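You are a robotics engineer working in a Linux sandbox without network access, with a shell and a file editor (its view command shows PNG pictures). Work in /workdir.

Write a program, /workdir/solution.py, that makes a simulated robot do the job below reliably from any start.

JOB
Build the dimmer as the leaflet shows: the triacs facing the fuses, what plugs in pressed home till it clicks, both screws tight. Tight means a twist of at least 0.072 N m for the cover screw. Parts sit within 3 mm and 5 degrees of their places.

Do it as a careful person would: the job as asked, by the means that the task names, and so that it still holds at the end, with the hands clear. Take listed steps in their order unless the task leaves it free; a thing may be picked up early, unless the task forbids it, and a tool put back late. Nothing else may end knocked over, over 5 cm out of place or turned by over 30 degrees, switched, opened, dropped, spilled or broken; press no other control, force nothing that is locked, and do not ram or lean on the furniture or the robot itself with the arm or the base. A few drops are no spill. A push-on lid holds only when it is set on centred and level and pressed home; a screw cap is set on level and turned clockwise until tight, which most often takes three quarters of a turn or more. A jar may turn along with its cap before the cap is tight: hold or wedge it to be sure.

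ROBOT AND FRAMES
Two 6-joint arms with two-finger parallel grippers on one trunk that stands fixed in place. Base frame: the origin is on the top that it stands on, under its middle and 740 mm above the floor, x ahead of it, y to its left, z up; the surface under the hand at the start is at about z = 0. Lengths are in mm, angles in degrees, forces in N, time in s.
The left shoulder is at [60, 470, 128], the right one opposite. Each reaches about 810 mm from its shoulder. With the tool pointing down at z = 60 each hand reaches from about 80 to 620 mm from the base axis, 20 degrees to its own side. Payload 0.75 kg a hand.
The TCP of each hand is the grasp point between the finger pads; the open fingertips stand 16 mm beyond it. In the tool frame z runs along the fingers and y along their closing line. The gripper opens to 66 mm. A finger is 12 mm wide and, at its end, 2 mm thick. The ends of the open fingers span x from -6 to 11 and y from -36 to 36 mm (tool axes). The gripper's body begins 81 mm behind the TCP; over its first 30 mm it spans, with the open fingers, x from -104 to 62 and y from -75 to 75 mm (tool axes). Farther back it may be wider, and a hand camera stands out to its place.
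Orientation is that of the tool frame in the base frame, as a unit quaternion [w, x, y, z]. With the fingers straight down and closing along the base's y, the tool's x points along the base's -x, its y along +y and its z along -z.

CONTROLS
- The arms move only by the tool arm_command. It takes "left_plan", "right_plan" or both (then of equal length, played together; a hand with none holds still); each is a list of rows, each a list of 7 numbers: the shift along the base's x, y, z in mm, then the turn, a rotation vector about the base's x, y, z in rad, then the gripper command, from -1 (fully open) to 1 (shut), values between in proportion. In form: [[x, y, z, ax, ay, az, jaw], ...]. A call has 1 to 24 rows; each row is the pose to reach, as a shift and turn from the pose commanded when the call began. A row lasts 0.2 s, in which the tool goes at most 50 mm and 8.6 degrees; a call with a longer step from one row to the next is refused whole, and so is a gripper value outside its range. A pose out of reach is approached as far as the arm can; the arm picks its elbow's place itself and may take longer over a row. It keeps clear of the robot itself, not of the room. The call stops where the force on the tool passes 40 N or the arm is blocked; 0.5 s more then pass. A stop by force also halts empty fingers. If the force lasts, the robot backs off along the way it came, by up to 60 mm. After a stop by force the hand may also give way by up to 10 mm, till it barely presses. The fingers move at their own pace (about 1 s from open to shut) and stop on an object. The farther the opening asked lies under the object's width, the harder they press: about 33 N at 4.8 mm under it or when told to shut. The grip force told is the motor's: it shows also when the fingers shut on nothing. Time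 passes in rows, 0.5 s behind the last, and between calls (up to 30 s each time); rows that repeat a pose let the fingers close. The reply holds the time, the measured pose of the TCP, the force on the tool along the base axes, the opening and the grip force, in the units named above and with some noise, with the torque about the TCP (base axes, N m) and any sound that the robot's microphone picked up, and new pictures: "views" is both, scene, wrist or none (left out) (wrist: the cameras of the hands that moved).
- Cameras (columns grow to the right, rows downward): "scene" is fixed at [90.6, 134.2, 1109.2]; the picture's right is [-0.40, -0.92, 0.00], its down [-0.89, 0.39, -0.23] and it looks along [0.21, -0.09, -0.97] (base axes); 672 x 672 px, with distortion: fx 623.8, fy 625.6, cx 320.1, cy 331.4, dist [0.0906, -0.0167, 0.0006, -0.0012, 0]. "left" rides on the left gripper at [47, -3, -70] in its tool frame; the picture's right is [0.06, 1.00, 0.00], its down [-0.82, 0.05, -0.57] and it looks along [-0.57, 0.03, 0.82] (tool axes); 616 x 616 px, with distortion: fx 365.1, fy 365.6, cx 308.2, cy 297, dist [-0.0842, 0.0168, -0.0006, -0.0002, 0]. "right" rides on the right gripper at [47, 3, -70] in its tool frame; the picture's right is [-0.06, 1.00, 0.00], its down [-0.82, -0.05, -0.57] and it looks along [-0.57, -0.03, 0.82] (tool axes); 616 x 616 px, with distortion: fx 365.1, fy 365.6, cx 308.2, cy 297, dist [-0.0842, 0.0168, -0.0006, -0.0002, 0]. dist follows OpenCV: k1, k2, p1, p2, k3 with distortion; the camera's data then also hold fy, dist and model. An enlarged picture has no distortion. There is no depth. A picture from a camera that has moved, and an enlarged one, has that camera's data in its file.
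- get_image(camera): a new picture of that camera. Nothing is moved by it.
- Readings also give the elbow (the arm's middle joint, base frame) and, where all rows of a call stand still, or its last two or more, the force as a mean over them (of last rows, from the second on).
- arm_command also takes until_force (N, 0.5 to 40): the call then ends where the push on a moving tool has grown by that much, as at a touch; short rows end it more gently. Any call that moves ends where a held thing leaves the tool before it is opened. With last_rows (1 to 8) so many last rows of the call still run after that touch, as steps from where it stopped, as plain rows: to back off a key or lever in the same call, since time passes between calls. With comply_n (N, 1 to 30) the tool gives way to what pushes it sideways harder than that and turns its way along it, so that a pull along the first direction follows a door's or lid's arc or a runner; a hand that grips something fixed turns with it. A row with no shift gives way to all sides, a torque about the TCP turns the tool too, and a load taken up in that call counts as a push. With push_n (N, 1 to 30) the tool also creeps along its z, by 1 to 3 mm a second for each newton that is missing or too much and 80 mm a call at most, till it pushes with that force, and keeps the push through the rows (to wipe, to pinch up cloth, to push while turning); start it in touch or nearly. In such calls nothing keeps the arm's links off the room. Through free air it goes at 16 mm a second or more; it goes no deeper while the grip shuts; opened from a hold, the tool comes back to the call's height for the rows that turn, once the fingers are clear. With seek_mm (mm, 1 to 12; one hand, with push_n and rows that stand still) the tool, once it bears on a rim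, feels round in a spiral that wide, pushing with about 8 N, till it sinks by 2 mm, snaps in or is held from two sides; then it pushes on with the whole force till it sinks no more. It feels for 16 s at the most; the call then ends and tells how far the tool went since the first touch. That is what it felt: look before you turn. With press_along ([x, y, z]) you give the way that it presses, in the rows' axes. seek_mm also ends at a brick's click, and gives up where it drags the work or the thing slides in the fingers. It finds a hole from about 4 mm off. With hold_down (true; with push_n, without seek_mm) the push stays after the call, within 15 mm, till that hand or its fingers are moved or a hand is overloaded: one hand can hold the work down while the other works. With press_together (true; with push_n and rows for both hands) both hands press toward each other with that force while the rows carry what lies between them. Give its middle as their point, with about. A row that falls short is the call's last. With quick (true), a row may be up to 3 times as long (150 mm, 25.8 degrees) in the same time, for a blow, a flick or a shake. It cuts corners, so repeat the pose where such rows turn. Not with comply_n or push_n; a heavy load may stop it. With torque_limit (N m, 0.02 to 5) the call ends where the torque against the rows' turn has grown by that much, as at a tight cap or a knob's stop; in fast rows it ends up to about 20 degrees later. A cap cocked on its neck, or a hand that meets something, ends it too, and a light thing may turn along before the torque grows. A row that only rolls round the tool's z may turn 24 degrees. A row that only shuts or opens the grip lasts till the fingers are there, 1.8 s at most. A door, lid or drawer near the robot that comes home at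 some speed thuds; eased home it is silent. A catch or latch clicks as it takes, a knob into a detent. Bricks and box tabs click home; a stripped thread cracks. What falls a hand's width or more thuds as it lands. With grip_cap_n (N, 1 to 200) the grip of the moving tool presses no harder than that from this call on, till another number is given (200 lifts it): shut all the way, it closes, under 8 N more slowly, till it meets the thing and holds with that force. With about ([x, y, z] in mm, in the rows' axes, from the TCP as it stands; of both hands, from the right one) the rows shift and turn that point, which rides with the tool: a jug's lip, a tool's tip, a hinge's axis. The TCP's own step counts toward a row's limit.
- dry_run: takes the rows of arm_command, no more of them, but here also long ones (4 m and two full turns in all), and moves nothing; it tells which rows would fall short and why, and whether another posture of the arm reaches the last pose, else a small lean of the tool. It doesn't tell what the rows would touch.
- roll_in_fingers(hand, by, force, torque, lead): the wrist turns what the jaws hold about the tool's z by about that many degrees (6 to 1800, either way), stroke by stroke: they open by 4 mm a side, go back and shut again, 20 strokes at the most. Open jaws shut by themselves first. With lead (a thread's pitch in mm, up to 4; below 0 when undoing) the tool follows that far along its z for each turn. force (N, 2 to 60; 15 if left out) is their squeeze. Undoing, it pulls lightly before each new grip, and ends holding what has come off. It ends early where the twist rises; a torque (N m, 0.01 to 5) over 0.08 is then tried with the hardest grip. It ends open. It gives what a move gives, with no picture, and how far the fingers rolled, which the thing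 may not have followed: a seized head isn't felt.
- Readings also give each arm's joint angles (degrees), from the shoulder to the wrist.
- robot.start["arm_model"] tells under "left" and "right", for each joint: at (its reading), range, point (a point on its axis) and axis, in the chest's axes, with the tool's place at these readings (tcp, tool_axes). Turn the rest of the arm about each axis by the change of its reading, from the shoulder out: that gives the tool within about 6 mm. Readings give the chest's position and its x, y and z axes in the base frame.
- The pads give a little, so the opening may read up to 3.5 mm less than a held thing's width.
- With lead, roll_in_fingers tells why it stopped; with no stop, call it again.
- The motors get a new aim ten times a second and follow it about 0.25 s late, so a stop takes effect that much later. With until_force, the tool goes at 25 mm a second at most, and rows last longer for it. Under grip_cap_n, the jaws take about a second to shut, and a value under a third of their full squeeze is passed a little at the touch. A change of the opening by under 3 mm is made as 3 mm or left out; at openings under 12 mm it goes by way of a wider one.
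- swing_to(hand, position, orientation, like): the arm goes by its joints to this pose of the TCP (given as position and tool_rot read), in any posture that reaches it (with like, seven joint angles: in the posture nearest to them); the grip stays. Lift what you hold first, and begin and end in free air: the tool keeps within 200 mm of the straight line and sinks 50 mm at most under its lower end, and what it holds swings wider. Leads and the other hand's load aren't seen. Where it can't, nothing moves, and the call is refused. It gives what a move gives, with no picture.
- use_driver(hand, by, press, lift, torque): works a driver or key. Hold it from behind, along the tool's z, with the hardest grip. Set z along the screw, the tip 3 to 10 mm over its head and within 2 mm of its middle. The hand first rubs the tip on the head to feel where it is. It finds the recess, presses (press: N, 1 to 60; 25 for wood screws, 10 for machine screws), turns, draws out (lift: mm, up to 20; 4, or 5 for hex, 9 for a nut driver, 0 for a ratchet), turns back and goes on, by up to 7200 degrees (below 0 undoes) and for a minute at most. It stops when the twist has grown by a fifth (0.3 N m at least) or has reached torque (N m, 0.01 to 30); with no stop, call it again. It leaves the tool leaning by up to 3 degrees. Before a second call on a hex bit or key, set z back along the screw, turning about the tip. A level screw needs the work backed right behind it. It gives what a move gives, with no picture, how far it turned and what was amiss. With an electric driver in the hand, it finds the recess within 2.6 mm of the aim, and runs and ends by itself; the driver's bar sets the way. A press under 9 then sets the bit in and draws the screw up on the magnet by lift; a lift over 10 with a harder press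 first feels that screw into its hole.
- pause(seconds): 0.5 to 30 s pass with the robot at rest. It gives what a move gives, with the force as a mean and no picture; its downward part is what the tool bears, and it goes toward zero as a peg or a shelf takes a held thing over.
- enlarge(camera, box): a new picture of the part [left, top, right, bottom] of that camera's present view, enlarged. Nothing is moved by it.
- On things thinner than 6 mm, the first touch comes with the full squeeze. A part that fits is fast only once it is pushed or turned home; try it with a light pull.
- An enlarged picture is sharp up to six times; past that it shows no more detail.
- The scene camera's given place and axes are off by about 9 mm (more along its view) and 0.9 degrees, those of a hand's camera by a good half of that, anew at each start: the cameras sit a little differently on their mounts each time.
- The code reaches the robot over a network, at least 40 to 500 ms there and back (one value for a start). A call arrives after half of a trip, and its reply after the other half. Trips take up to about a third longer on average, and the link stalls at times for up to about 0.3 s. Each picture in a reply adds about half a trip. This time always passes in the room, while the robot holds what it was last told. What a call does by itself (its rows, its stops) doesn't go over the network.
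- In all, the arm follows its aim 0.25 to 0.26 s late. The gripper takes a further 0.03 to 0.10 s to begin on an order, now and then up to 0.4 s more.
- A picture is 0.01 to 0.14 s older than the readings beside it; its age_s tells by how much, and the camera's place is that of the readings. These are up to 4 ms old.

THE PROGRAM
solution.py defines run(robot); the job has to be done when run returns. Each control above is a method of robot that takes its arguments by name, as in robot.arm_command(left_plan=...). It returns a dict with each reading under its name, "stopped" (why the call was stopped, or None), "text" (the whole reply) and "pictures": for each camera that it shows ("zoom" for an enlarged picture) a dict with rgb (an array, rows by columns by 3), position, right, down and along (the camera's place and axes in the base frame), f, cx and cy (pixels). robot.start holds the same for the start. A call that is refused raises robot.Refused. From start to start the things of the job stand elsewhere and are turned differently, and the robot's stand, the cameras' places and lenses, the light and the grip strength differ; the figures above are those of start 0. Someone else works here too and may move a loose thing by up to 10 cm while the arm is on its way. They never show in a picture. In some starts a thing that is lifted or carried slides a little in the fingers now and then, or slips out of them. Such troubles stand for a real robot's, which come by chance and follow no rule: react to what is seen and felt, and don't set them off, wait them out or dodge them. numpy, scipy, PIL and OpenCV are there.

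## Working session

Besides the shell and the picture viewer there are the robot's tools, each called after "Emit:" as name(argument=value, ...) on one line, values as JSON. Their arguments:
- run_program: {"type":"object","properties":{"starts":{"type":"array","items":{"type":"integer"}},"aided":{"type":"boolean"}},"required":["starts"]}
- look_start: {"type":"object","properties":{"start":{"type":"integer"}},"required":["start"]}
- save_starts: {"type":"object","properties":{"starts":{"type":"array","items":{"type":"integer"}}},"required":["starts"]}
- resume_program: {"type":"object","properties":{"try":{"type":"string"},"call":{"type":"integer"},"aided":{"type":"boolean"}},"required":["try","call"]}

Start 0 reads:
clock: 0.0
left_position: [369.8, 410.7, 267.7]
left_tool_rot: [-0.006, 0.001, 1.0, 0.001]
left_wrist_force: [0.0, 0.0, 0.4]
left_moment: [0.0, -0.02, -0.01]
left_opening: 66.0
left_grasp_force: 0.0
left_joint angles: [10.8, -7.5, 0.0, 91.0, 0.1, 97.3, 10.7]
left_elbow: [79.9, 466.2, 432.9]
right_position: [395.4, -469.1, 203.2]
right_tool_rot: [-0.007, -0.002, 1.0, 0.001]
right_wrist_force: [-0.1, 0.4, -0.2]
right_moment: [-0.02, 0.0, 0.02]
right_opening: 66.0
right_grasp_force: 0.0
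right_joint angles: [0.1, -3.7, 0.0, 99.2, 0.1, 85.4, -0.2]
right_elbow: [100.0, -470.1, 431.1]
chest position: [-0.0, 0.0, 128.1]
chest axes: [[1.0, 0.0, 0.0], [0.0, 1.0, 0.0], [0.0, 0.0, 1.0]]
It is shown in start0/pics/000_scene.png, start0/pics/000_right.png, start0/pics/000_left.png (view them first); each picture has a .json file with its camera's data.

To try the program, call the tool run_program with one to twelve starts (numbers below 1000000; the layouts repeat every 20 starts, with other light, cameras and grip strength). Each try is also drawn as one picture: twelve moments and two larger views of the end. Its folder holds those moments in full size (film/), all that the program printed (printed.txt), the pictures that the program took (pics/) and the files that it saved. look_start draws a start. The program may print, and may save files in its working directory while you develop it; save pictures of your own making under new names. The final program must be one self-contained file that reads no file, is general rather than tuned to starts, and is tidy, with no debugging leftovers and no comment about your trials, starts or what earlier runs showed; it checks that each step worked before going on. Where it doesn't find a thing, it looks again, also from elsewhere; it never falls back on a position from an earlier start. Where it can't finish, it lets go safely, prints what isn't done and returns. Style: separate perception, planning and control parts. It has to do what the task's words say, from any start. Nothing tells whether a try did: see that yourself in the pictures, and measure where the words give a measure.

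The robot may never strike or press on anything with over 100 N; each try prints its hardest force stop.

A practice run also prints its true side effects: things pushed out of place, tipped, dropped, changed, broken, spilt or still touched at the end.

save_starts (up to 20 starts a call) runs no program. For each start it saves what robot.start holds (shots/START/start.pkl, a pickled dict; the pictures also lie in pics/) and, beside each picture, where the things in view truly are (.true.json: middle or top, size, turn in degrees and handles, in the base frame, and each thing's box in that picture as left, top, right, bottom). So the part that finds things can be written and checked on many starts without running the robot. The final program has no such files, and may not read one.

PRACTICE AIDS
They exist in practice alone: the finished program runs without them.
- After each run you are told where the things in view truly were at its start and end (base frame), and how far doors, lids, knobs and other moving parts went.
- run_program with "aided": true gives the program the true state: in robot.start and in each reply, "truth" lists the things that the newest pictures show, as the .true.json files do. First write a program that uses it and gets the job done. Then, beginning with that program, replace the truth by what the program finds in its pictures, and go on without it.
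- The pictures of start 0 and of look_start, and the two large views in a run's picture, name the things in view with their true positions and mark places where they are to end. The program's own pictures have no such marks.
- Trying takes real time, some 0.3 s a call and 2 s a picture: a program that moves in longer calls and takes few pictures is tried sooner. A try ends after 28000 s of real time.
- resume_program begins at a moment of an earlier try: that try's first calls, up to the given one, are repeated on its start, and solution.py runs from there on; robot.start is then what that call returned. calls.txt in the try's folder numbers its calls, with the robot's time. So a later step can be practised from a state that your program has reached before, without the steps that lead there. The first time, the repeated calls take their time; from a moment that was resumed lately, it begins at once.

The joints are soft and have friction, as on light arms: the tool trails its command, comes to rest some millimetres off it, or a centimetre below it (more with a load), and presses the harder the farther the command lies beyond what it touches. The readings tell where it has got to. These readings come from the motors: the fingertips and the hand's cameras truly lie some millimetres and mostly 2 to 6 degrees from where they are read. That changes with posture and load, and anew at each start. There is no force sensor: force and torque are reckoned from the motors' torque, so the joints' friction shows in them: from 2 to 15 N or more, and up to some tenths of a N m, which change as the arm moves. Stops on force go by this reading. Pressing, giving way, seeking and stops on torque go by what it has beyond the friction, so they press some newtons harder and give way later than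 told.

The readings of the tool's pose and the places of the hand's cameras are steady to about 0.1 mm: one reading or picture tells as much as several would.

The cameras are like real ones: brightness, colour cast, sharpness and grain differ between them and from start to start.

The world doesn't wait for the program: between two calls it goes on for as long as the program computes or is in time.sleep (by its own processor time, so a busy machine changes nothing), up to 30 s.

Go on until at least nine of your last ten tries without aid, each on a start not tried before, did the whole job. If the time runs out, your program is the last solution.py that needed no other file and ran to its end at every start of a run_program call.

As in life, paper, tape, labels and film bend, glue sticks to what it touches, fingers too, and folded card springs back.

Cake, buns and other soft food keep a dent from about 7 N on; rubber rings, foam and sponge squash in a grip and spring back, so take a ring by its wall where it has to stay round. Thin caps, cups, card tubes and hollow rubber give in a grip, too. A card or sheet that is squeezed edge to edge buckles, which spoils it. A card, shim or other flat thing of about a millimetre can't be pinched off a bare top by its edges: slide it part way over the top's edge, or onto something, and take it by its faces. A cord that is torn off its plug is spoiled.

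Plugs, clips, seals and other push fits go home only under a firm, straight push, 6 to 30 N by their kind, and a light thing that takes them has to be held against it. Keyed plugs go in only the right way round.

```bash
cd /workdir; ls -laR . | head -50; cat start0/pics/*.json; nproc; free -g; python3 -c "import cv2, scipy, numpy; print(cv2.__version__, scipy.__version__, numpy.__version__)"
```

```text
.:
total 16
drwxr-xr-x  4 agent agent 4096 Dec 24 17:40 .
drwxr-xr-x 22 root  root  4096 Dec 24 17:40 ..
drwxr-xr-x  2 agent agent 4096 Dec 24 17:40 pics
drwxr-xr-x  3 agent agent 4096 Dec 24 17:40 start0

./pics:
total 8
drwxr-xr-x 2 agent agent 4096 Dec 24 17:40 .
drwxr-xr-x 4 agent agent 4096 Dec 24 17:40 ..

./start0:
total 12
drwxr-xr-x 3 agent agent 4096 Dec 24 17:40 .
drwxr-xr-x 4 agent agent 4096 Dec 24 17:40 ..
drwxr-xr-x 2 agent agent 4096 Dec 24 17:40 pics

./start0/pics:
total 1620
drwxr-xr-x 2 agent agent   4096 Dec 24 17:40 .
drwxr-xr-x 3 agent agent   4096 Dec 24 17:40 ..
-rw-r--r-- 1 agent agent    275 Jan  1  1970 000_left.json
-rw-r--r-- 1 agent agent 452471 Jan  1  1970 000_left.png
-rw-r--r-- 1 agent agent    276 Jan  1  1970 000_right.json
-rw-r--r-- 1 agent agent 529767 Jan  1  1970 000_right.png
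-rw-r--r-- 1 agent agent    275 Jan  1  1970 000_scene.json
-rw-r--r-- 1 agent agent 649443 Jan  1  1970 000_scene.png
{"position": [322.6, 407.7, 338.1], "right": [-0.0586, 0.9983, 0.0036], "down": [0.8232, 0.0462, 0.5659], "along": [0.5648, 0.0362, -0.8244], "f": 365.1, "cx": 308.2, "cy": 297.0, "fy": 365.6, "dist": [-0.0842, 0.0168, -0.0006, -0.0002, 0], "model": "radial", "age_s": 0.105}{"position": [348.3, -466.8, 274.3], "right": [0.0564, 0.9984, 0.0032], "down": [0.8243, -0.0484, 0.5641], "along": [0.5633, -0.0292, -0.8257], "f": 365.1, "cx": 308.2, "cy": 297.0, "fy": 365.6, "dist": [-0.0842, 0.0168, -0.0006, -0.0002, 0], "model": "radial", "age_s": 0.11}{"position": [90.6, 134.2, 1109.2], "right": [-0.3985, -0.9172, 0.0], "down": [-0.8927, 0.3878, -0.2294], "along": [0.2104, -0.0914, -0.9733], "f": 623.8, "cx": 320.1, "cy": 331.4, "fy": 625.6, "dist": [0.0906, -0.0167, 0.0006, -0.0012, 0], "model": "radial", "age_s": 0.131}2
               total        used        free      shared  buff/cache   available
Mem:               3           0           3           0           0           3
Swap:              0           0           0
4.12.0 1.16.1 2.3.5
```

View /workdir/start0/pics/000_scene.png

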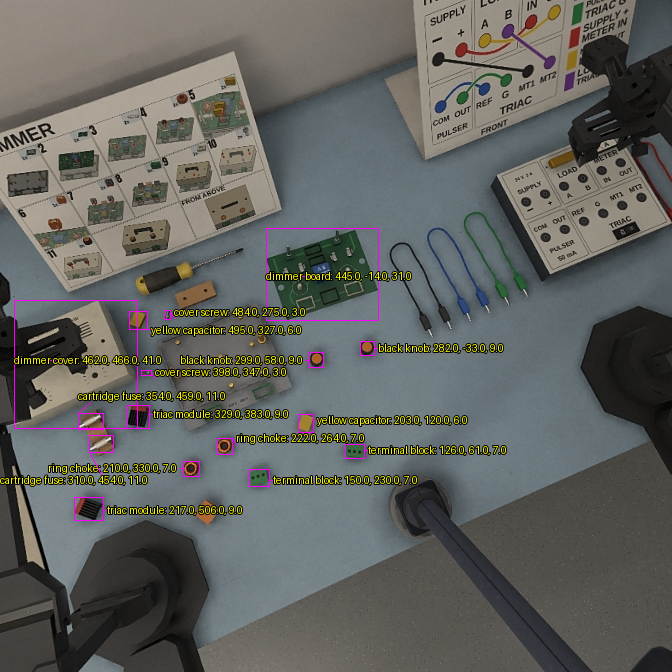

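View /workdir/start0/pics/000_right.png

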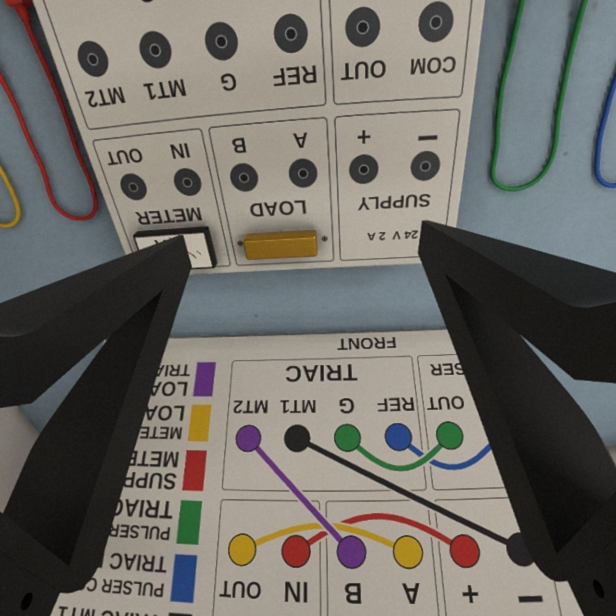

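View /workdir/start0/pics/000_left.png

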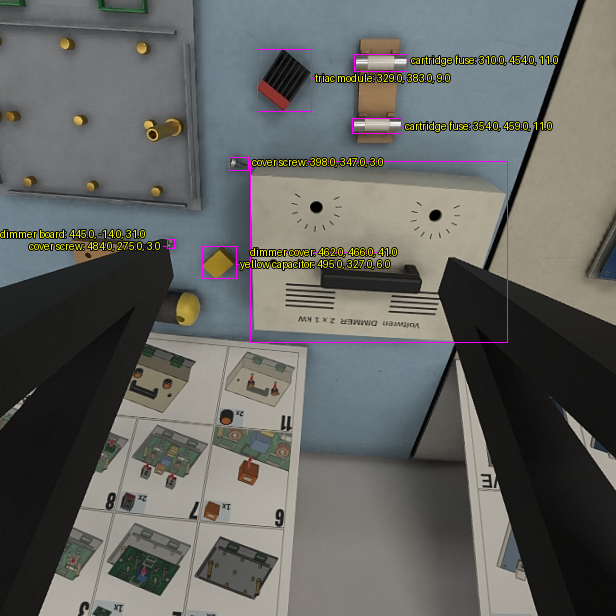

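Emit:
save_starts(starts=[0,1,2,3,4,5,6,7,8,9,10,11,12,13,14,15,16,17,18,19])

```text
shots/0: start.pkl, pics/000_scene.true.json, pics/000_right.true.json, pics/000_left.true.json
shots/1: start.pkl, pics/000_scene.true.json, pics/000_right.true.json, pics/000_left.true.json
shots/2: start.pkl, pics/000_scene.true.json, pics/000_right.true.json, pics/000_left.true.json
shots/3: start.pkl, pics/000_scene.true.json, pics/000_right.true.json, pics/000_left.true.json
shots/4: start.pkl, pics/000_scene.true.json, pics/000_right.true.json, pics/000_left.true.json
shots/5: start.pkl, pics/000_scene.true.json, pics/000_right.true.json, pics/000_left.true.json
shots/6: start.pkl, pics/000_scene.true.json, pics/000_right.true.json, pics/000_left.true.json
shots/7: start.pkl, pics/000_scene.true.json, pics/000_right.true.json, pics/000_left.true.json
shots/8: start.pkl, pics/000_scene.true.json, pics/000_right.true.json, pics/000_left.true.json
shots/9: start.pkl, pics/000_scene.true.json, pics/000_right.true.json, pics/000_left.true.json
shots/10: start.pkl, pics/000_scene.true.json, pics/000_right.true.json, pics/000_left.true.json
shots/11: start.pkl, pics/000_scene.true.json, pics/000_right.true.json, pics/000_left.true.json
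shots/12: start.pkl, pics/000_scene.true.json, pics/000_right.true.json, pics/000_left.true.json
shots/13: start.pkl, pics/000_scene.true.json, pics/000_right.true.json, pics/000_left.true.json
shots/14: start.pkl, pics/000_scene.true.json, pics/000_right.true.json, pics/000_left.true.json
shots/15: start.pkl, pics/000_scene.true.json, pics/000_right.true.json, pics/000_left.true.json
shots/16: start.pkl, pics/000_scene.true.json, pics/000_right.true.json, pics/000_left.true.json
shots/17: start.pkl, pics/000_scene.true.json, pics/000_right.true.json, pics/000_left.true.json
shots/18: start.pkl, pics/000_scene.true.json, pics/000_right.true.json, pics/000_left.true.json
shots/19: start.pkl, pics/000_scene.true.json, pics/000_right.true.json, pics/000_left.true.json
```

```bash
cd /workdir; ls -R shots | head -40; cat shots/0/pics/*scene*.true.json
```

```text
shots:
0
1
10
11
12
13
14
15
16
17
18
19
2
3
4
5
6
7
8
9

shots/0:
pics
start.pkl

shots/0/pics:
000_left.json
000_left.png
000_left.true.json
000_right.json
000_right.png
000_right.true.json
000_scene.json
000_scene.png
000_scene.true.json

shots/1:
pics
start.pkl
{"time_s": 0.0, "things": [{"name": "dimmer board", "centre": [445.0, -14.0, 31.0], "size": [178.0, 126.0, 62.0], "yaw": 86.0, "tilt": 0, "foot_top_z": [0.0, 62.0], "box": [266, 228, 378, 320]}, {"name": "ring choke", "centre": [222.0, 264.0, 7.0], "size": [26.0, 25.0, 13.0], "yaw": -60.0, "tilt": 0, "foot_top_z": [0.0, 13.0], "box": [217, 438, 232, 454]}, {"name": "ring choke", "centre": [210.0, 330.0, 7.0], "size": [26.0, 25.0, 13.0], "yaw": -109.0, "tilt": 0, "foot_top_z": [0.0, 13.0], "box": [183, 461, 199, 476]}, {"name": "dimmer cover", "centre": [462.0, 466.0, 41.0], "size": [196.0, 144.0, 81.0], "yaw": -88.0, "tilt": 0, "foot_top_z": [0.0, 81.0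], "box": [14, 300, 137, 428]}, {"name": "cartridge fuse", "centre": [310.0, 454.0, 11.0], "size": [38.0, 10.0, 10.0], "yaw": -84.0, "tilt": 6, "foot_top_z": [5.0, 17.0], "box": [89, 435, 113, 452]}, {"name": "triac module", "centre": [217.0, 506.0, 9.0], "size": [26.0, 18.0, 34.0], "yaw": -43.0, "tilt": 90, "foot_top_z": [0.0, 18.0], "box": [74, 497, 103, 520]}, {"name": "yellow capacitor", "centre": [203.0, 120.0, 6.0], "size": [26.0, 11.0, 20.0], "yaw": 137.0, "tilt": 90, "foot_top_z": [0.0, 11.0], "box": [298, 414, 313, 432]}, {"name": "terminal block", "centre": [150.0, 230.0, 7.0], "size": [30.0, 14.0, 21.0], "yaw": 82.0, "tilt": 90, "foot_top_z": [0.0, 14.0], "box": [249, 469, 269, 486]}, {"name": "black knob", "centre": [282.0, -33.0, 9.0], "size": [25.0, 25.0, 18.0], "yaw": 52.0, "tilt": 0, "foot_top_z": [0.0, 18.0], "box": [360, 341, 374, 355]}, {"name": "cover screw", "centre": [398.0, 347.0, 3.0], "size": [9.0, 9.0, 16.0], "yaw": 127.0, "tilt": 78, "foot_top_z": [-4.0, 11.0], "box": [141, 370, 151, 375]}, {"name": "cartridge fuse", "centre": [354.0, 459.0, 11.0], "size": [38.0, 10.0, 10.0], "yaw": -84.0, "tilt": 6, "foot_top_z": [5.0, 17.0], "box": [78, 413, 103, 429]}, {"name": "triac module", "centre": [329.0, 383.0, 9.0], "size": [26.0, 18.0, 34.0], "yaw": -122.0, "tilt": 90, "foot_top_z": [0.0, 18.0], "box": [127, 405, 149, 428]}, {"name": "yellow capacitor", "centre": [495.0, 327.0, 6.0], "size": [26.0, 11.0, 20.0], "yaw": -44.0, "tilt": 90, "foot_top_z": [0.0, 11.0], "box": [129, 311, 147, 329]}, {"name": "terminal block", "centre": [126.0, 61.0, 7.0], "size": [30.0, 14.0, 21.0], "yaw": -120.0, "tilt": 90, "foot_top_z": [0.0, 14.0], "box": [345, 444, 364, 458]}, {"name": "black knob", "centre": [299.0, 58.0, 9.0], "size": [25.0, 25.0, 18.0], "yaw": -83.0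, "tilt": 0, "foot_top_z": [0.0, 18.0], "box": [309, 352, 323, 367]}, {"name": "cover screw", "centre": [484.0, 275.0, 3.0], "size": [9.0, 9.0, 16.0], "yaw": 21.0, "tilt": 78, "foot_top_z": [-4.0, 11.0], "box": [164, 310, 170, 319]}]}
```

```bash
cd /workdir; python3 -c "
import pickle, numpy as np
d=pickle.load(open('shots/0/start.pkl','rb'))
for k,v in d.items():
    if k=='pictures':
        for c,p in v.items(): print(c,{a:(b.shape if hasattr(b,'shape') and b.size>20 else b) for a,b in p.items()})
    else: print(k, v)
"
python3 -c "
from PIL import Image
for g in range(5):
    im=Image.new('RGB',(1344,1344))
    for i in range(4):
        im.paste(Image.open(f'/workdir/shots/{g*4+i}/pics/000_scene.png'),((i%2)*672,(i//2)*672))
    im.save(f'/tmp/g{g}.png')
"
```

```text
stopped None
text clock: 0.0
left_position: [369.8, 410.7, 267.7]
left_tool_rot: [-0.006, 0.001, 1.0, 0.001]
left_wrist_force: [0.0, 0.0, 0.4]
left_moment: [0.0, -0.02, -0.01]
left_opening: 66.0
left_grasp_force: 0.0
left_joint angles: [10.8, -7.5, 0.0, 91.0, 0.1, 97.3, 10.7]
left_elbow: [79.9, 466.2, 432.9]
right_position: [395.4, -469.1, 203.2]
right_tool_rot: [-0.007, -0.002, 1.0, 0.001]
right_wrist_force: [-0.1, 0.4, -0.2]
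right_moment: [-0.02, 0.0, 0.02]
right_opening: 66.0
right_grasp_force: 0.0
right_joint angles: [0.1, -3.7, 0.0, 99.2, 0.1, 85.4, -0.2]
right_elbow: [100.0, -470.1, 431.1]
chest position: [-0.0, 0.0, 128.1]
chest axes: [[1.0, 0.0, 0.0], [0.0, 1.0, 0.0], [0.0, 0.0, 1.0]]
clock 0.0
left_position [369.8, 410.7, 267.7]
left_tool_rot [-0.006, 0.001, 1.0, 0.001]
left_wrist_force [0.0, 0.0, 0.4]
left_moment [0.0, -0.02, -0.01]
left_opening 66.0
left_grasp_force 0.0
left_joint angles [10.8, -7.5, 0.0, 91.0, 0.1, 97.3, 10.7]
left_elbow [79.9, 466.2, 432.9]
right_position [395.4, -469.1, 203.2]
right_tool_rot [-0.007, -0.002, 1.0, 0.001]
right_wrist_force [-0.1, 0.4, -0.2]
right_moment [-0.02, 0.0, 0.02]
right_opening 66.0
right_grasp_force 0.0
right_joint angles [0.1, -3.7, 0.0, 99.2, 0.1, 85.4, -0.2]
right_elbow [100.0, -470.1, 431.1]
chest position [-0.0, 0.0, 128.1]
chest axes [[1.0, 0.0, 0.0], [0.0, 1.0, 0.0], [0.0, 0.0, 1.0]]
scene {'position': array([  90.6,  134.2, 1109.2]), 'right': array([-0.3985, -0.9172,  0.    ]), 'down': array([-0.8927,  0.3878, -0.2294]), 'along': array([ 0.2104, -0.0914, -0.9733]), 'f': 623.8, 'cx': 320.1, 'cy': 331.4, 'fy': 625.6, 'dist': array([ 0.0906, -0.0167,  0.0006, -0.0012,  0.    ]), 'model': 'radial', 'age_s': 0.131, 'rgb': (672, 672, 3)}
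right {'position': array([ 348.3, -466.8,  274.3]), 'right': array([0.0564, 0.9984, 0.0032]), 'down': array([ 0.8243, -0.0484,  0.5641]), 'along': array([ 0.5633, -0.0292, -0.8257]), 'f': 365.1, 'cx': 308.2, 'cy': 297.0, 'fy': 365.6, 'dist': array([-0.0842,  0.0168, -0.0006, -0.0002,  0.    ]), 'model': 'radial', 'age_s': 0.11, 'rgb': (616, 616, 3)}
left {'position': array([322.6, 407.7, 338.1]), 'right': array([-0.0586,  0.9983,  0.0036]), 'down': array([0.8232, 0.0462, 0.5659]), 'along': array([ 0.5648,  0.0362, -0.8244]), 'f': 365.1, 'cx': 308.2, 'cy': 297.0, 'fy': 365.6, 'dist': array([-0.0842,  0.0168, -0.0006, -0.0002,  0.    ]), 'model': 'radial', 'age_s': 0.105, 'rgb': (616, 616, 3)}
arm_model {'left': {'at': [10.78, -7.49, 0.0, 90.97, 0.07, 97.28, 10.68], 'range': [[-175.0, 175.0], [-104.0, 70.0], [0.0, 0.0], [2.0, 178.0], [-175.0, 175.0], [-105.0, 126.0], [-175.0, 175.0]], 'point': [[60.0, 470.0, -48.0], [60.0, 470.0, 0.0], [60.0, 470.0, 0.0], [79.6, 466.3, 305.2], [274.8, 429.1, 328.0], [372.4, 410.5, 339.3], [371.0, 410.6, 234.6]], 'axis': [[0.0, 0.0, -1.0], [0.1871, 0.9823, 0.0], [0.0, 0.0, 0.0], [0.1871, 0.9823, 0.0], [-0.976, 0.1859, -0.1137], [0.1872, 0.9823, -0.0013], [0.0132, -0.0012, 0.9999]], 'slides': [False, False, False, False, False, False, False], 'tcp': [369.8, 410.7, 139.6], 'tool_axes': [[-0.9999, 0.0012, 0.0124], [0.0012, 1.0, 0.0012], [-0.0124, 0.0012, -0.9999]]}, 'right': {'at': [0.08, -3.74, 0.0, 99.17, 0.14, 85.44, -0.17], 'range': [[-175.0, 175.0], [-104.0, 70.0], [0.0, 0.0], [2.0, 178.0], [-175.0, 175.0], [-105.0, 126.0], [-175.0, 175.0]], 'point': [[60.0, -470.0, -48.0], [60.0, -470.0, 0.0], [60.0, -470.0, 0.0], [99.9, -469.9, 303.3], [299.0, -469.7, 284.4], [398.5, -469.5, 274.9], [396.9, -469.3, 170.2]], 'axis': [[0.0, 0.0, 1.0], [-0.0014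, 1.0, 0.0], [0.0, 0.0, 0.0], [-0.0014, 1.0, 0.0], [0.9955, 0.0014, -0.0946], [-0.0012, 1.0, 0.0024], [-0.0151, 0.0024, -0.9999]], 'slides': [False, False, False, False, False, False, False], 'tcp': [395.6, -469.1, 75.2], 'tool_axes': [[-0.9999, -0.0034, 0.0143], [-0.0034, 1.0, 0.0024], [-0.0143, 0.0024, -0.9999]]}}
```

View /tmp/g0.png

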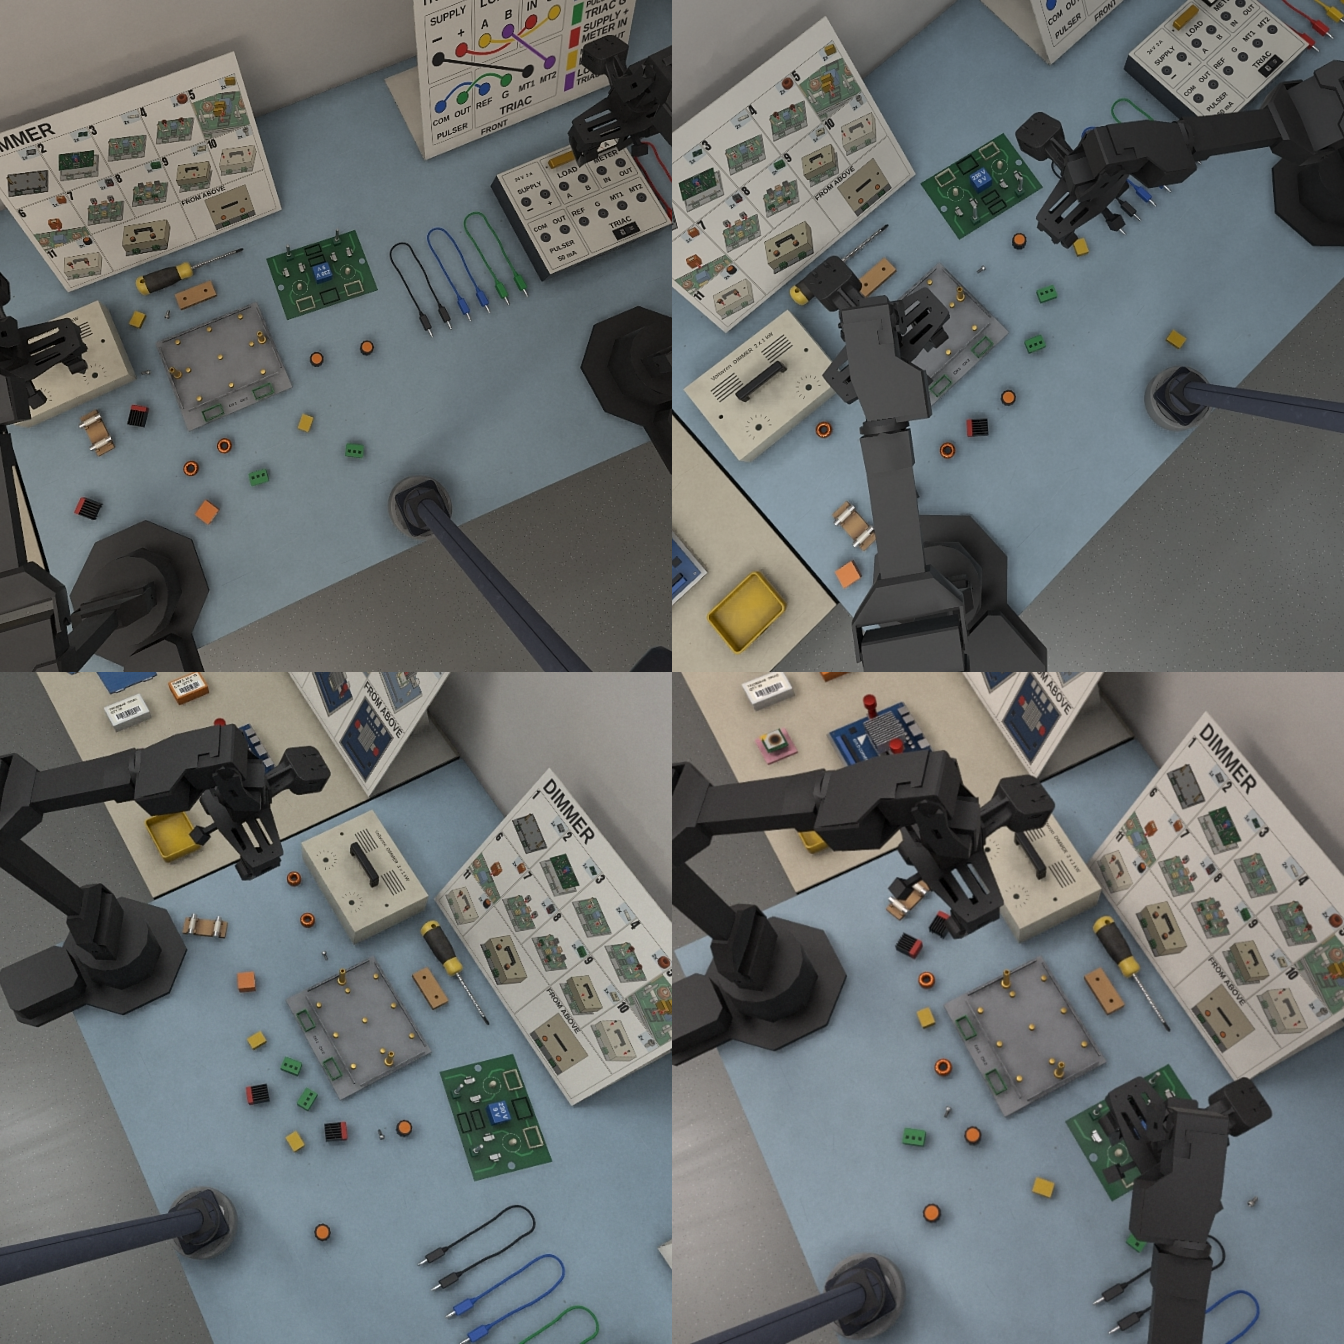

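```bash
cd /workdir; cat > solution.py <<'E'
import numpy as np, cv2, pickle
def run(robot):
    print([a for a in dir(robot) if not a.startswith('_')])
    import inspect
    for a in dir(robot):
        if not a.startswith('_'):
            try: print(a, inspect.signature(getattr(robot,a)), getattr(robot,a).__doc__)
            except Exception as e: print(a, 'x')
    print(robot.start.get('truth'))
    r=robot.enlarge(camera='scene', box=[0,40,290,330])
    print(r['text'])
    print({k:(v.shape if hasattr(v,'shape') and v.size>20 else v) for k,v in r['pictures']['zoom'].items()})
    for b in [[0,130,112,242],[70,100,182,212],[150,55,262,167],[0,190,112,302],[80,160,192,272],[165,120,277,232],[160,295,300,435],[260,215,385,340],[120,220,250,350],[60,390,280,540]]:
        r=robot.enlarge(camera='scene', box=b)
E
```

```text
(no output)
```

Emit:
run_program(starts=[0], aided=true)

```text
start 0: the program ran to its end; ended at 5 s after 11 calls; force stops 0; side effects: none; picture: runs/002_start0/film.png
truly, at the start (base frame, mm): dimmer board middle [445.0, -14.0, 31.0], turned 86.0 degrees; ring choke middle [222.0, 264.0, 7.0], turned -60.0 degrees; ring choke middle [210.0, 330.0, 7.0], turned -109.0 degrees; dimmer cover middle [462.0, 466.0, 41.0], turned -88.0 degrees; cartridge fuse middle [310.0, 454.0, 11.0], turned -84.0 degrees; triac module middle [217.0, 506.0, 9.0], turned -43.0 degrees; yellow capacitor middle [203.0, 120.0, 6.0], turned 137.0 degrees; terminal block middle [150.0, 230.0, 7.0], turned 82.0 degrees; black knob middle [282.0, -33.0, 9.0], turned 52.0 degrees; cover screw middle [398.0, 347.0, 3.0], turned 127.0 degrees; cartridge fuse middle [354.0, 459.0, 11.0], turned -84.0 degrees; triac module middle [329.0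, 383.0, 9.0], turned -122.0 degrees; yellow capacitor middle [495.0, 327.0, 6.0], turned -44.0 degrees; terminal block middle [126.0, 61.0, 7.0], turned -120.0 degrees; black knob middle [299.0, 58.0, 9.0], turned -83.0 degrees; cover screw middle [484.0, 275.0, 3.0], turned 21.0 degrees
truly, at the end (base frame, mm): dimmer board middle [445.0, -14.0, 31.0], turned 86.0 degrees; ring choke middle [222.0, 264.0, 7.0], turned -60.0 degrees; ring choke middle [210.0, 330.0, 7.0], turned -109.0 degrees; dimmer cover middle [462.0, 466.0, 41.0], turned -88.0 degrees; cartridge fuse middle [310.0, 454.0, 11.0], turned -84.0 degrees; triac module middle [217.0, 506.0, 9.0], turned -43.0 degrees; yellow capacitor middle [203.0, 120.0, 6.0], turned 137.0 degrees; terminal block middle [150.0, 230.0, 7.0], turned 82.0 degrees; black knob middle [282.0, -33.0, 9.0], turned 52.0 degrees; cover screw middle [398.0, 347.0, 3.0], turned 127.0 degrees; cartridge fuse middle [354.0, 459.0, 11.0], turned -84.0 degrees; triac module middle [329.0, 383.0, 9.0], turned -122.0 degrees; yellow capacitor middle [495.0, 327.0, 6.0], turned -44.0 degrees; terminal block middle [126.0, 61.0, 7.0], turned -120.0 degrees; black knob middle [299.0, 58.0, 9.0], turned -83.0 degrees; cover screw middle [484.0, 275.0, 3.0], turned 21.0 degrees
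mmer board', 'centre': [445.0, -14.0, 31.0], 'size': [178.0, 126.0, 62.0], 'yaw': 86.0, 'tilt': 0, 'foot_top_z': [0.0, 62.0]}, {'name': 'ring choke', 'centre': [222.0, 264.0, 7.0], 'size': [26.0, 25.0, 13.0], 'yaw': -60.0, 'tilt': 0, 'foot_top_z': [0.0, 13.0]}, {'name': 'ring choke', 'centre': [210.0, 330.0, 7.0], 'size': [26.0, 25.0, 13.0], 'yaw': -109.0, 'tilt': 0, 'foot_top_z': [0.0, 13.0]}, {'name': 'dimmer cover', 'centre': [462.0, 466.0, 41.0], 'size': [196.0, 144.0, 81.0], 'yaw': -88.0, 'tilt': 0, 'foot_top_z': [0.0, 81.0]}, {'name': 'cartridge fuse', 'centre': [310.0, 454.0, 11.0], 'size': [38.0, 10.0, 10.0], 'yaw': -84.0, 'tilt': 6, 'foot_top_z': [5.0, 17.0]}, {'name': 'triac module', 'centre': [217.0, 506.0, 9.0], 'size': [26.0, 18.0, 34.0], 'yaw': -43.0, 'tilt': 90, 'foot_top_z': [0.0, 18.0]}, {'name': 'yellow capacitor', 'centre': [203.0, 120.0, 6.0], 'size': [26.0, 11.0, 20.0], 'yaw': 137.0, 'tilt': 90, 'foot_top_z': [0.0, 11.0]}, {'name': 'terminal block', 'centre': [150.0, 230.0, 7.0], 'size': [30.0, 14.0, 21.0], 'yaw': 82.0, 'tilt': 90, 'foot_top_z': [0.0, 14.0]}, {'name': 'black knob', 'centre': [282.0, -33.0, 9.0], 'size': [25.0, 25.0, 18.0], 'yaw': 52.0, 'tilt': 0, 'foot_top_z': [0.0, 18.0]}, {'name': 'cover screw', 'centre': [398.0, 347.0, 3.0], 'size': [9.0, 9.0, 16.0], 'yaw': 127.0, 'tilt': 78, 'foot_top_z': [-4.0, 11.0]}, {'name': 'cartridge fuse', 'centre': [354.0, 459.0, 11.0], 'size': [38.0, 10.0, 10.0], 'yaw': -84.0, 'tilt': 6, 'foot_top_z': [5.0, 17.0]}, {'name': 'triac module', 'centre': [329.0, 383.0, 9.0], 'size': [26.0, 18.0, 34.0], 'yaw': -122.0, 'tilt': 90, 'foot_top_z': [0.0, 18.0]}, {'name': 'yellow capacitor', 'centre': [495.0, 327.0, 6.0], 'size': [26.0, 11.0, 20.0], 'yaw': -44.0, 'tilt': 90, 'foot_top_z': [0.0, 11.0]}, {'name': 'terminal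 block', 'centre': [126.0, 61.0, 7.0], 'size': [30.0, 14.0, 21.0], 'yaw': -120.0, 'tilt': 90, 'foot_top_z': [0.0, 14.0]}, {'name': 'black knob', 'centre': [299.0, 58.0, 9.0], 'size': [25.0, 25.0, 18.0], 'yaw': -83.0, 'tilt': 0, 'foot_top_z': [0.0, 18.0]}, {'name': 'cover screw', 'centre': [484.0, 275.0, 3.0], 'size': [9.0, 9.0, 16.0], 'yaw': 21.0, 'tilt': 78, 'foot_top_z': [-4.0, 11.0]}]
2.37 times; it has an f, cx and cy of its own
{'position': array([  90.6,  134.2, 1109.2]), 'right': array([-0.3985, -0.9172,  0.    ]), 'down': array([-0.8927,  0.3878, -0.2294]), 'along': array([ 0.2104, -0.0914, -0.9733]), 'f': 1475.4, 'cx': 740.5, 'cy': 675.2, 'age_s': 0.121, 'rgb': (672, 672, 3)}
```

```bash
cd /workdir; ls -R runs/002_start0; head -c 3000 runs/002_start0/printed.txt; cat runs/002_start0/calls.txt
```

```text
runs/002_start0:
calls.txt
film
film.png
pics
printed.txt
solution.py

runs/002_start0/film:
00_0s.png
01_0s.png
02_0s.png
03_0s.png
04_0s.png
05_0s.png
06_5s.png
07_5s.png
08_5s.png
09_5s.png
10_5s.png
11_5s.png

runs/002_start0/pics:
000_left.json
000_left.png
000_right.json
000_right.png
000_scene.json
000_scene.png
001_zoom.json
001_zoom.png
002_zoom.json
002_zoom.png
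003_zoom.json
003_zoom.png
004_zoom.json
004_zoom.png
005_zoom.json
005_zoom.png
006_zoom.json
006_zoom.png
007_zoom.json
007_zoom.png
008_zoom.json
008_zoom.png
009_zoom.json
009_zoom.png
010_zoom.json
010_zoom.png
011_zoom.json
011_zoom.png
['Refused', 'start']
Refused x
start x
[{'name': 'dimmer board', 'centre': [445.0, -14.0, 31.0], 'size': [178.0, 126.0, 62.0], 'yaw': 86.0, 'tilt': 0, 'foot_top_z': [0.0, 62.0]}, {'name': 'ring choke', 'centre': [222.0, 264.0, 7.0], 'size': [26.0, 25.0, 13.0], 'yaw': -60.0, 'tilt': 0, 'foot_top_z': [0.0, 13.0]}, {'name': 'ring choke', 'centre': [210.0, 330.0, 7.0], 'size': [26.0, 25.0, 13.0], 'yaw': -109.0, 'tilt': 0, 'foot_top_z': [0.0, 13.0]}, {'name': 'dimmer cover', 'centre': [462.0, 466.0, 41.0], 'size': [196.0, 144.0, 81.0], 'yaw': -88.0, 'tilt': 0, 'foot_top_z': [0.0, 81.0]}, {'name': 'cartridge fuse', 'centre': [310.0, 454.0, 11.0], 'size': [38.0, 10.0, 10.0], 'yaw': -84.0, 'tilt': 6, 'foot_top_z': [5.0, 17.0]}, {'name': 'triac module', 'centre': [217.0, 506.0, 9.0], 'size': [26.0, 18.0, 34.0], 'yaw': -43.0, 'tilt': 90, 'foot_top_z': [0.0, 18.0]}, {'name': 'yellow capacitor', 'centre': [203.0, 120.0, 6.0], 'size': [26.0, 11.0, 20.0], 'yaw': 137.0, 'tilt': 90, 'foot_top_z': [0.0, 11.0]}, {'name': 'terminal block', 'centre': [150.0, 230.0, 7.0], 'size': [30.0, 14.0, 21.0], 'yaw': 82.0, 'tilt': 90, 'foot_top_z': [0.0, 14.0]}, {'name': 'black knob', 'centre': [282.0, -33.0, 9.0], 'size': [25.0, 25.0, 18.0], 'yaw': 52.0, 'tilt': 0, 'foot_top_z': [0.0, 18.0]}, {'name': 'cover screw', 'centre': [398.0, 347.0, 3.0], 'size': [9.0, 9.0, 16.0], 'yaw': 127.0, 'tilt': 78, 'foot_top_z': [-4.0, 11.0]}, {'name': 'cartridge fuse', 'centre': [354.0, 459.0, 11.0], 'size': [38.0, 10.0, 10.0], 'yaw': -84.0, 'tilt': 6, 'foot_top_z': [5.0, 17.0]},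 {'name': 'triac module', 'centre': [329.0, 383.0, 9.0], 'size': [26.0, 18.0, 34.0], 'yaw': -122.0, 'tilt': 90, 'foot_top_z': [0.0, 18.0]}, {'name': 'yellow capacitor', 'centre': [495.0, 327.0, 6.0], 'size': [26.0, 11.0, 20.0], 'yaw': -44.0, 'tilt': 90, 'foot_top_z': [0.0, 11.0]}, {'name': 'terminal block', 'centre': [126.0, 61.0, 7.0], 'size': [30.0, 14.0, 21.0], 'yaw': -120.0, 'tilt': 90, 'foot_top_z': [0.0, 14.0]}, {'name': 'black knob', 'centre': [299.0, 58.0, 9.0], 'size': [25.0, 25.0, 18.0], 'yaw': -83.0, 'tilt': 0, 'foot_top_z': [0.0, 18.0]}, {'name': 'cover screw', 'centre': [484.0, 275.0, 3.0], 'size': [9.0, 9.0, 16.0], 'yaw': 21.0, 'tilt': 78, 'foot_top_z': [-4.0, 11.0]}]
2.37 times; it has an f, cx and cy of its own
{'position': array([  90.6,  134.2, 1109.2]), 'right': array([-0.3985, -0.9172,  0.    ]), 'down': array([-0.8927,  0.3878, -0.2294]), 'along': array([ 0.2104, -0.0914, -0.9733]), 'f': 1475.4, 'cx': 740.5, 'cy': 675.2, 'age_s': 0.121, 'rgb': (672, 672, 3)}
1 0.2 s enlarge
2 0.6 s enlarge
3 1.1 s enlarge
4 1.6 s enlarge
5 2.1 s enlarge
6 2.6 s enlarge
7 3.0 s enlarge
8 3.4 s enlarge
9 3.9 s enlarge
10 4.4 s enlarge
11 4.9 s enlarge
```

```bash
cd /workdir; cat > mosaic.py <<'E'
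import sys
from PIL import Image, ImageDraw
def mosaic(files,out,cols=2,size=None):
    ims=[Image.open(f).convert('RGB') for f in files]
    s=size or max(i.size[0] for i in ims)
    rows=(len(ims)+cols-1)//cols
    M=Image.new('RGB',(cols*s,rows*s))
    for k,i in enumerate(ims):
        sc=s/max(i.size)
        i=i.resize((int(i.size[0]*sc),int(i.size[1]*sc)),Image.LANCZOS)
        ImageDraw.Draw(i).text((3,3),files[k].split('/')[-1],fill=(255,255,0))
        M.paste(i,((k%cols)*s,(k//cols)*s))
    M.save(out)
if __name__=='__main__':
    mosaic(sys.argv[4:],sys.argv[1],int(sys.argv[2]),int(sys.argv[3]) or None)
E
P=runs/002_start0/pics; python3 mosaic.py /tmp/a.png 3 0 $P/00[2-7]_zoom.png;  python3 mosaic.py /tmp/b.png 2 0 $P/00[89]_zoom.png $P/01[01]_zoom.png
```

```text
(no output)
```

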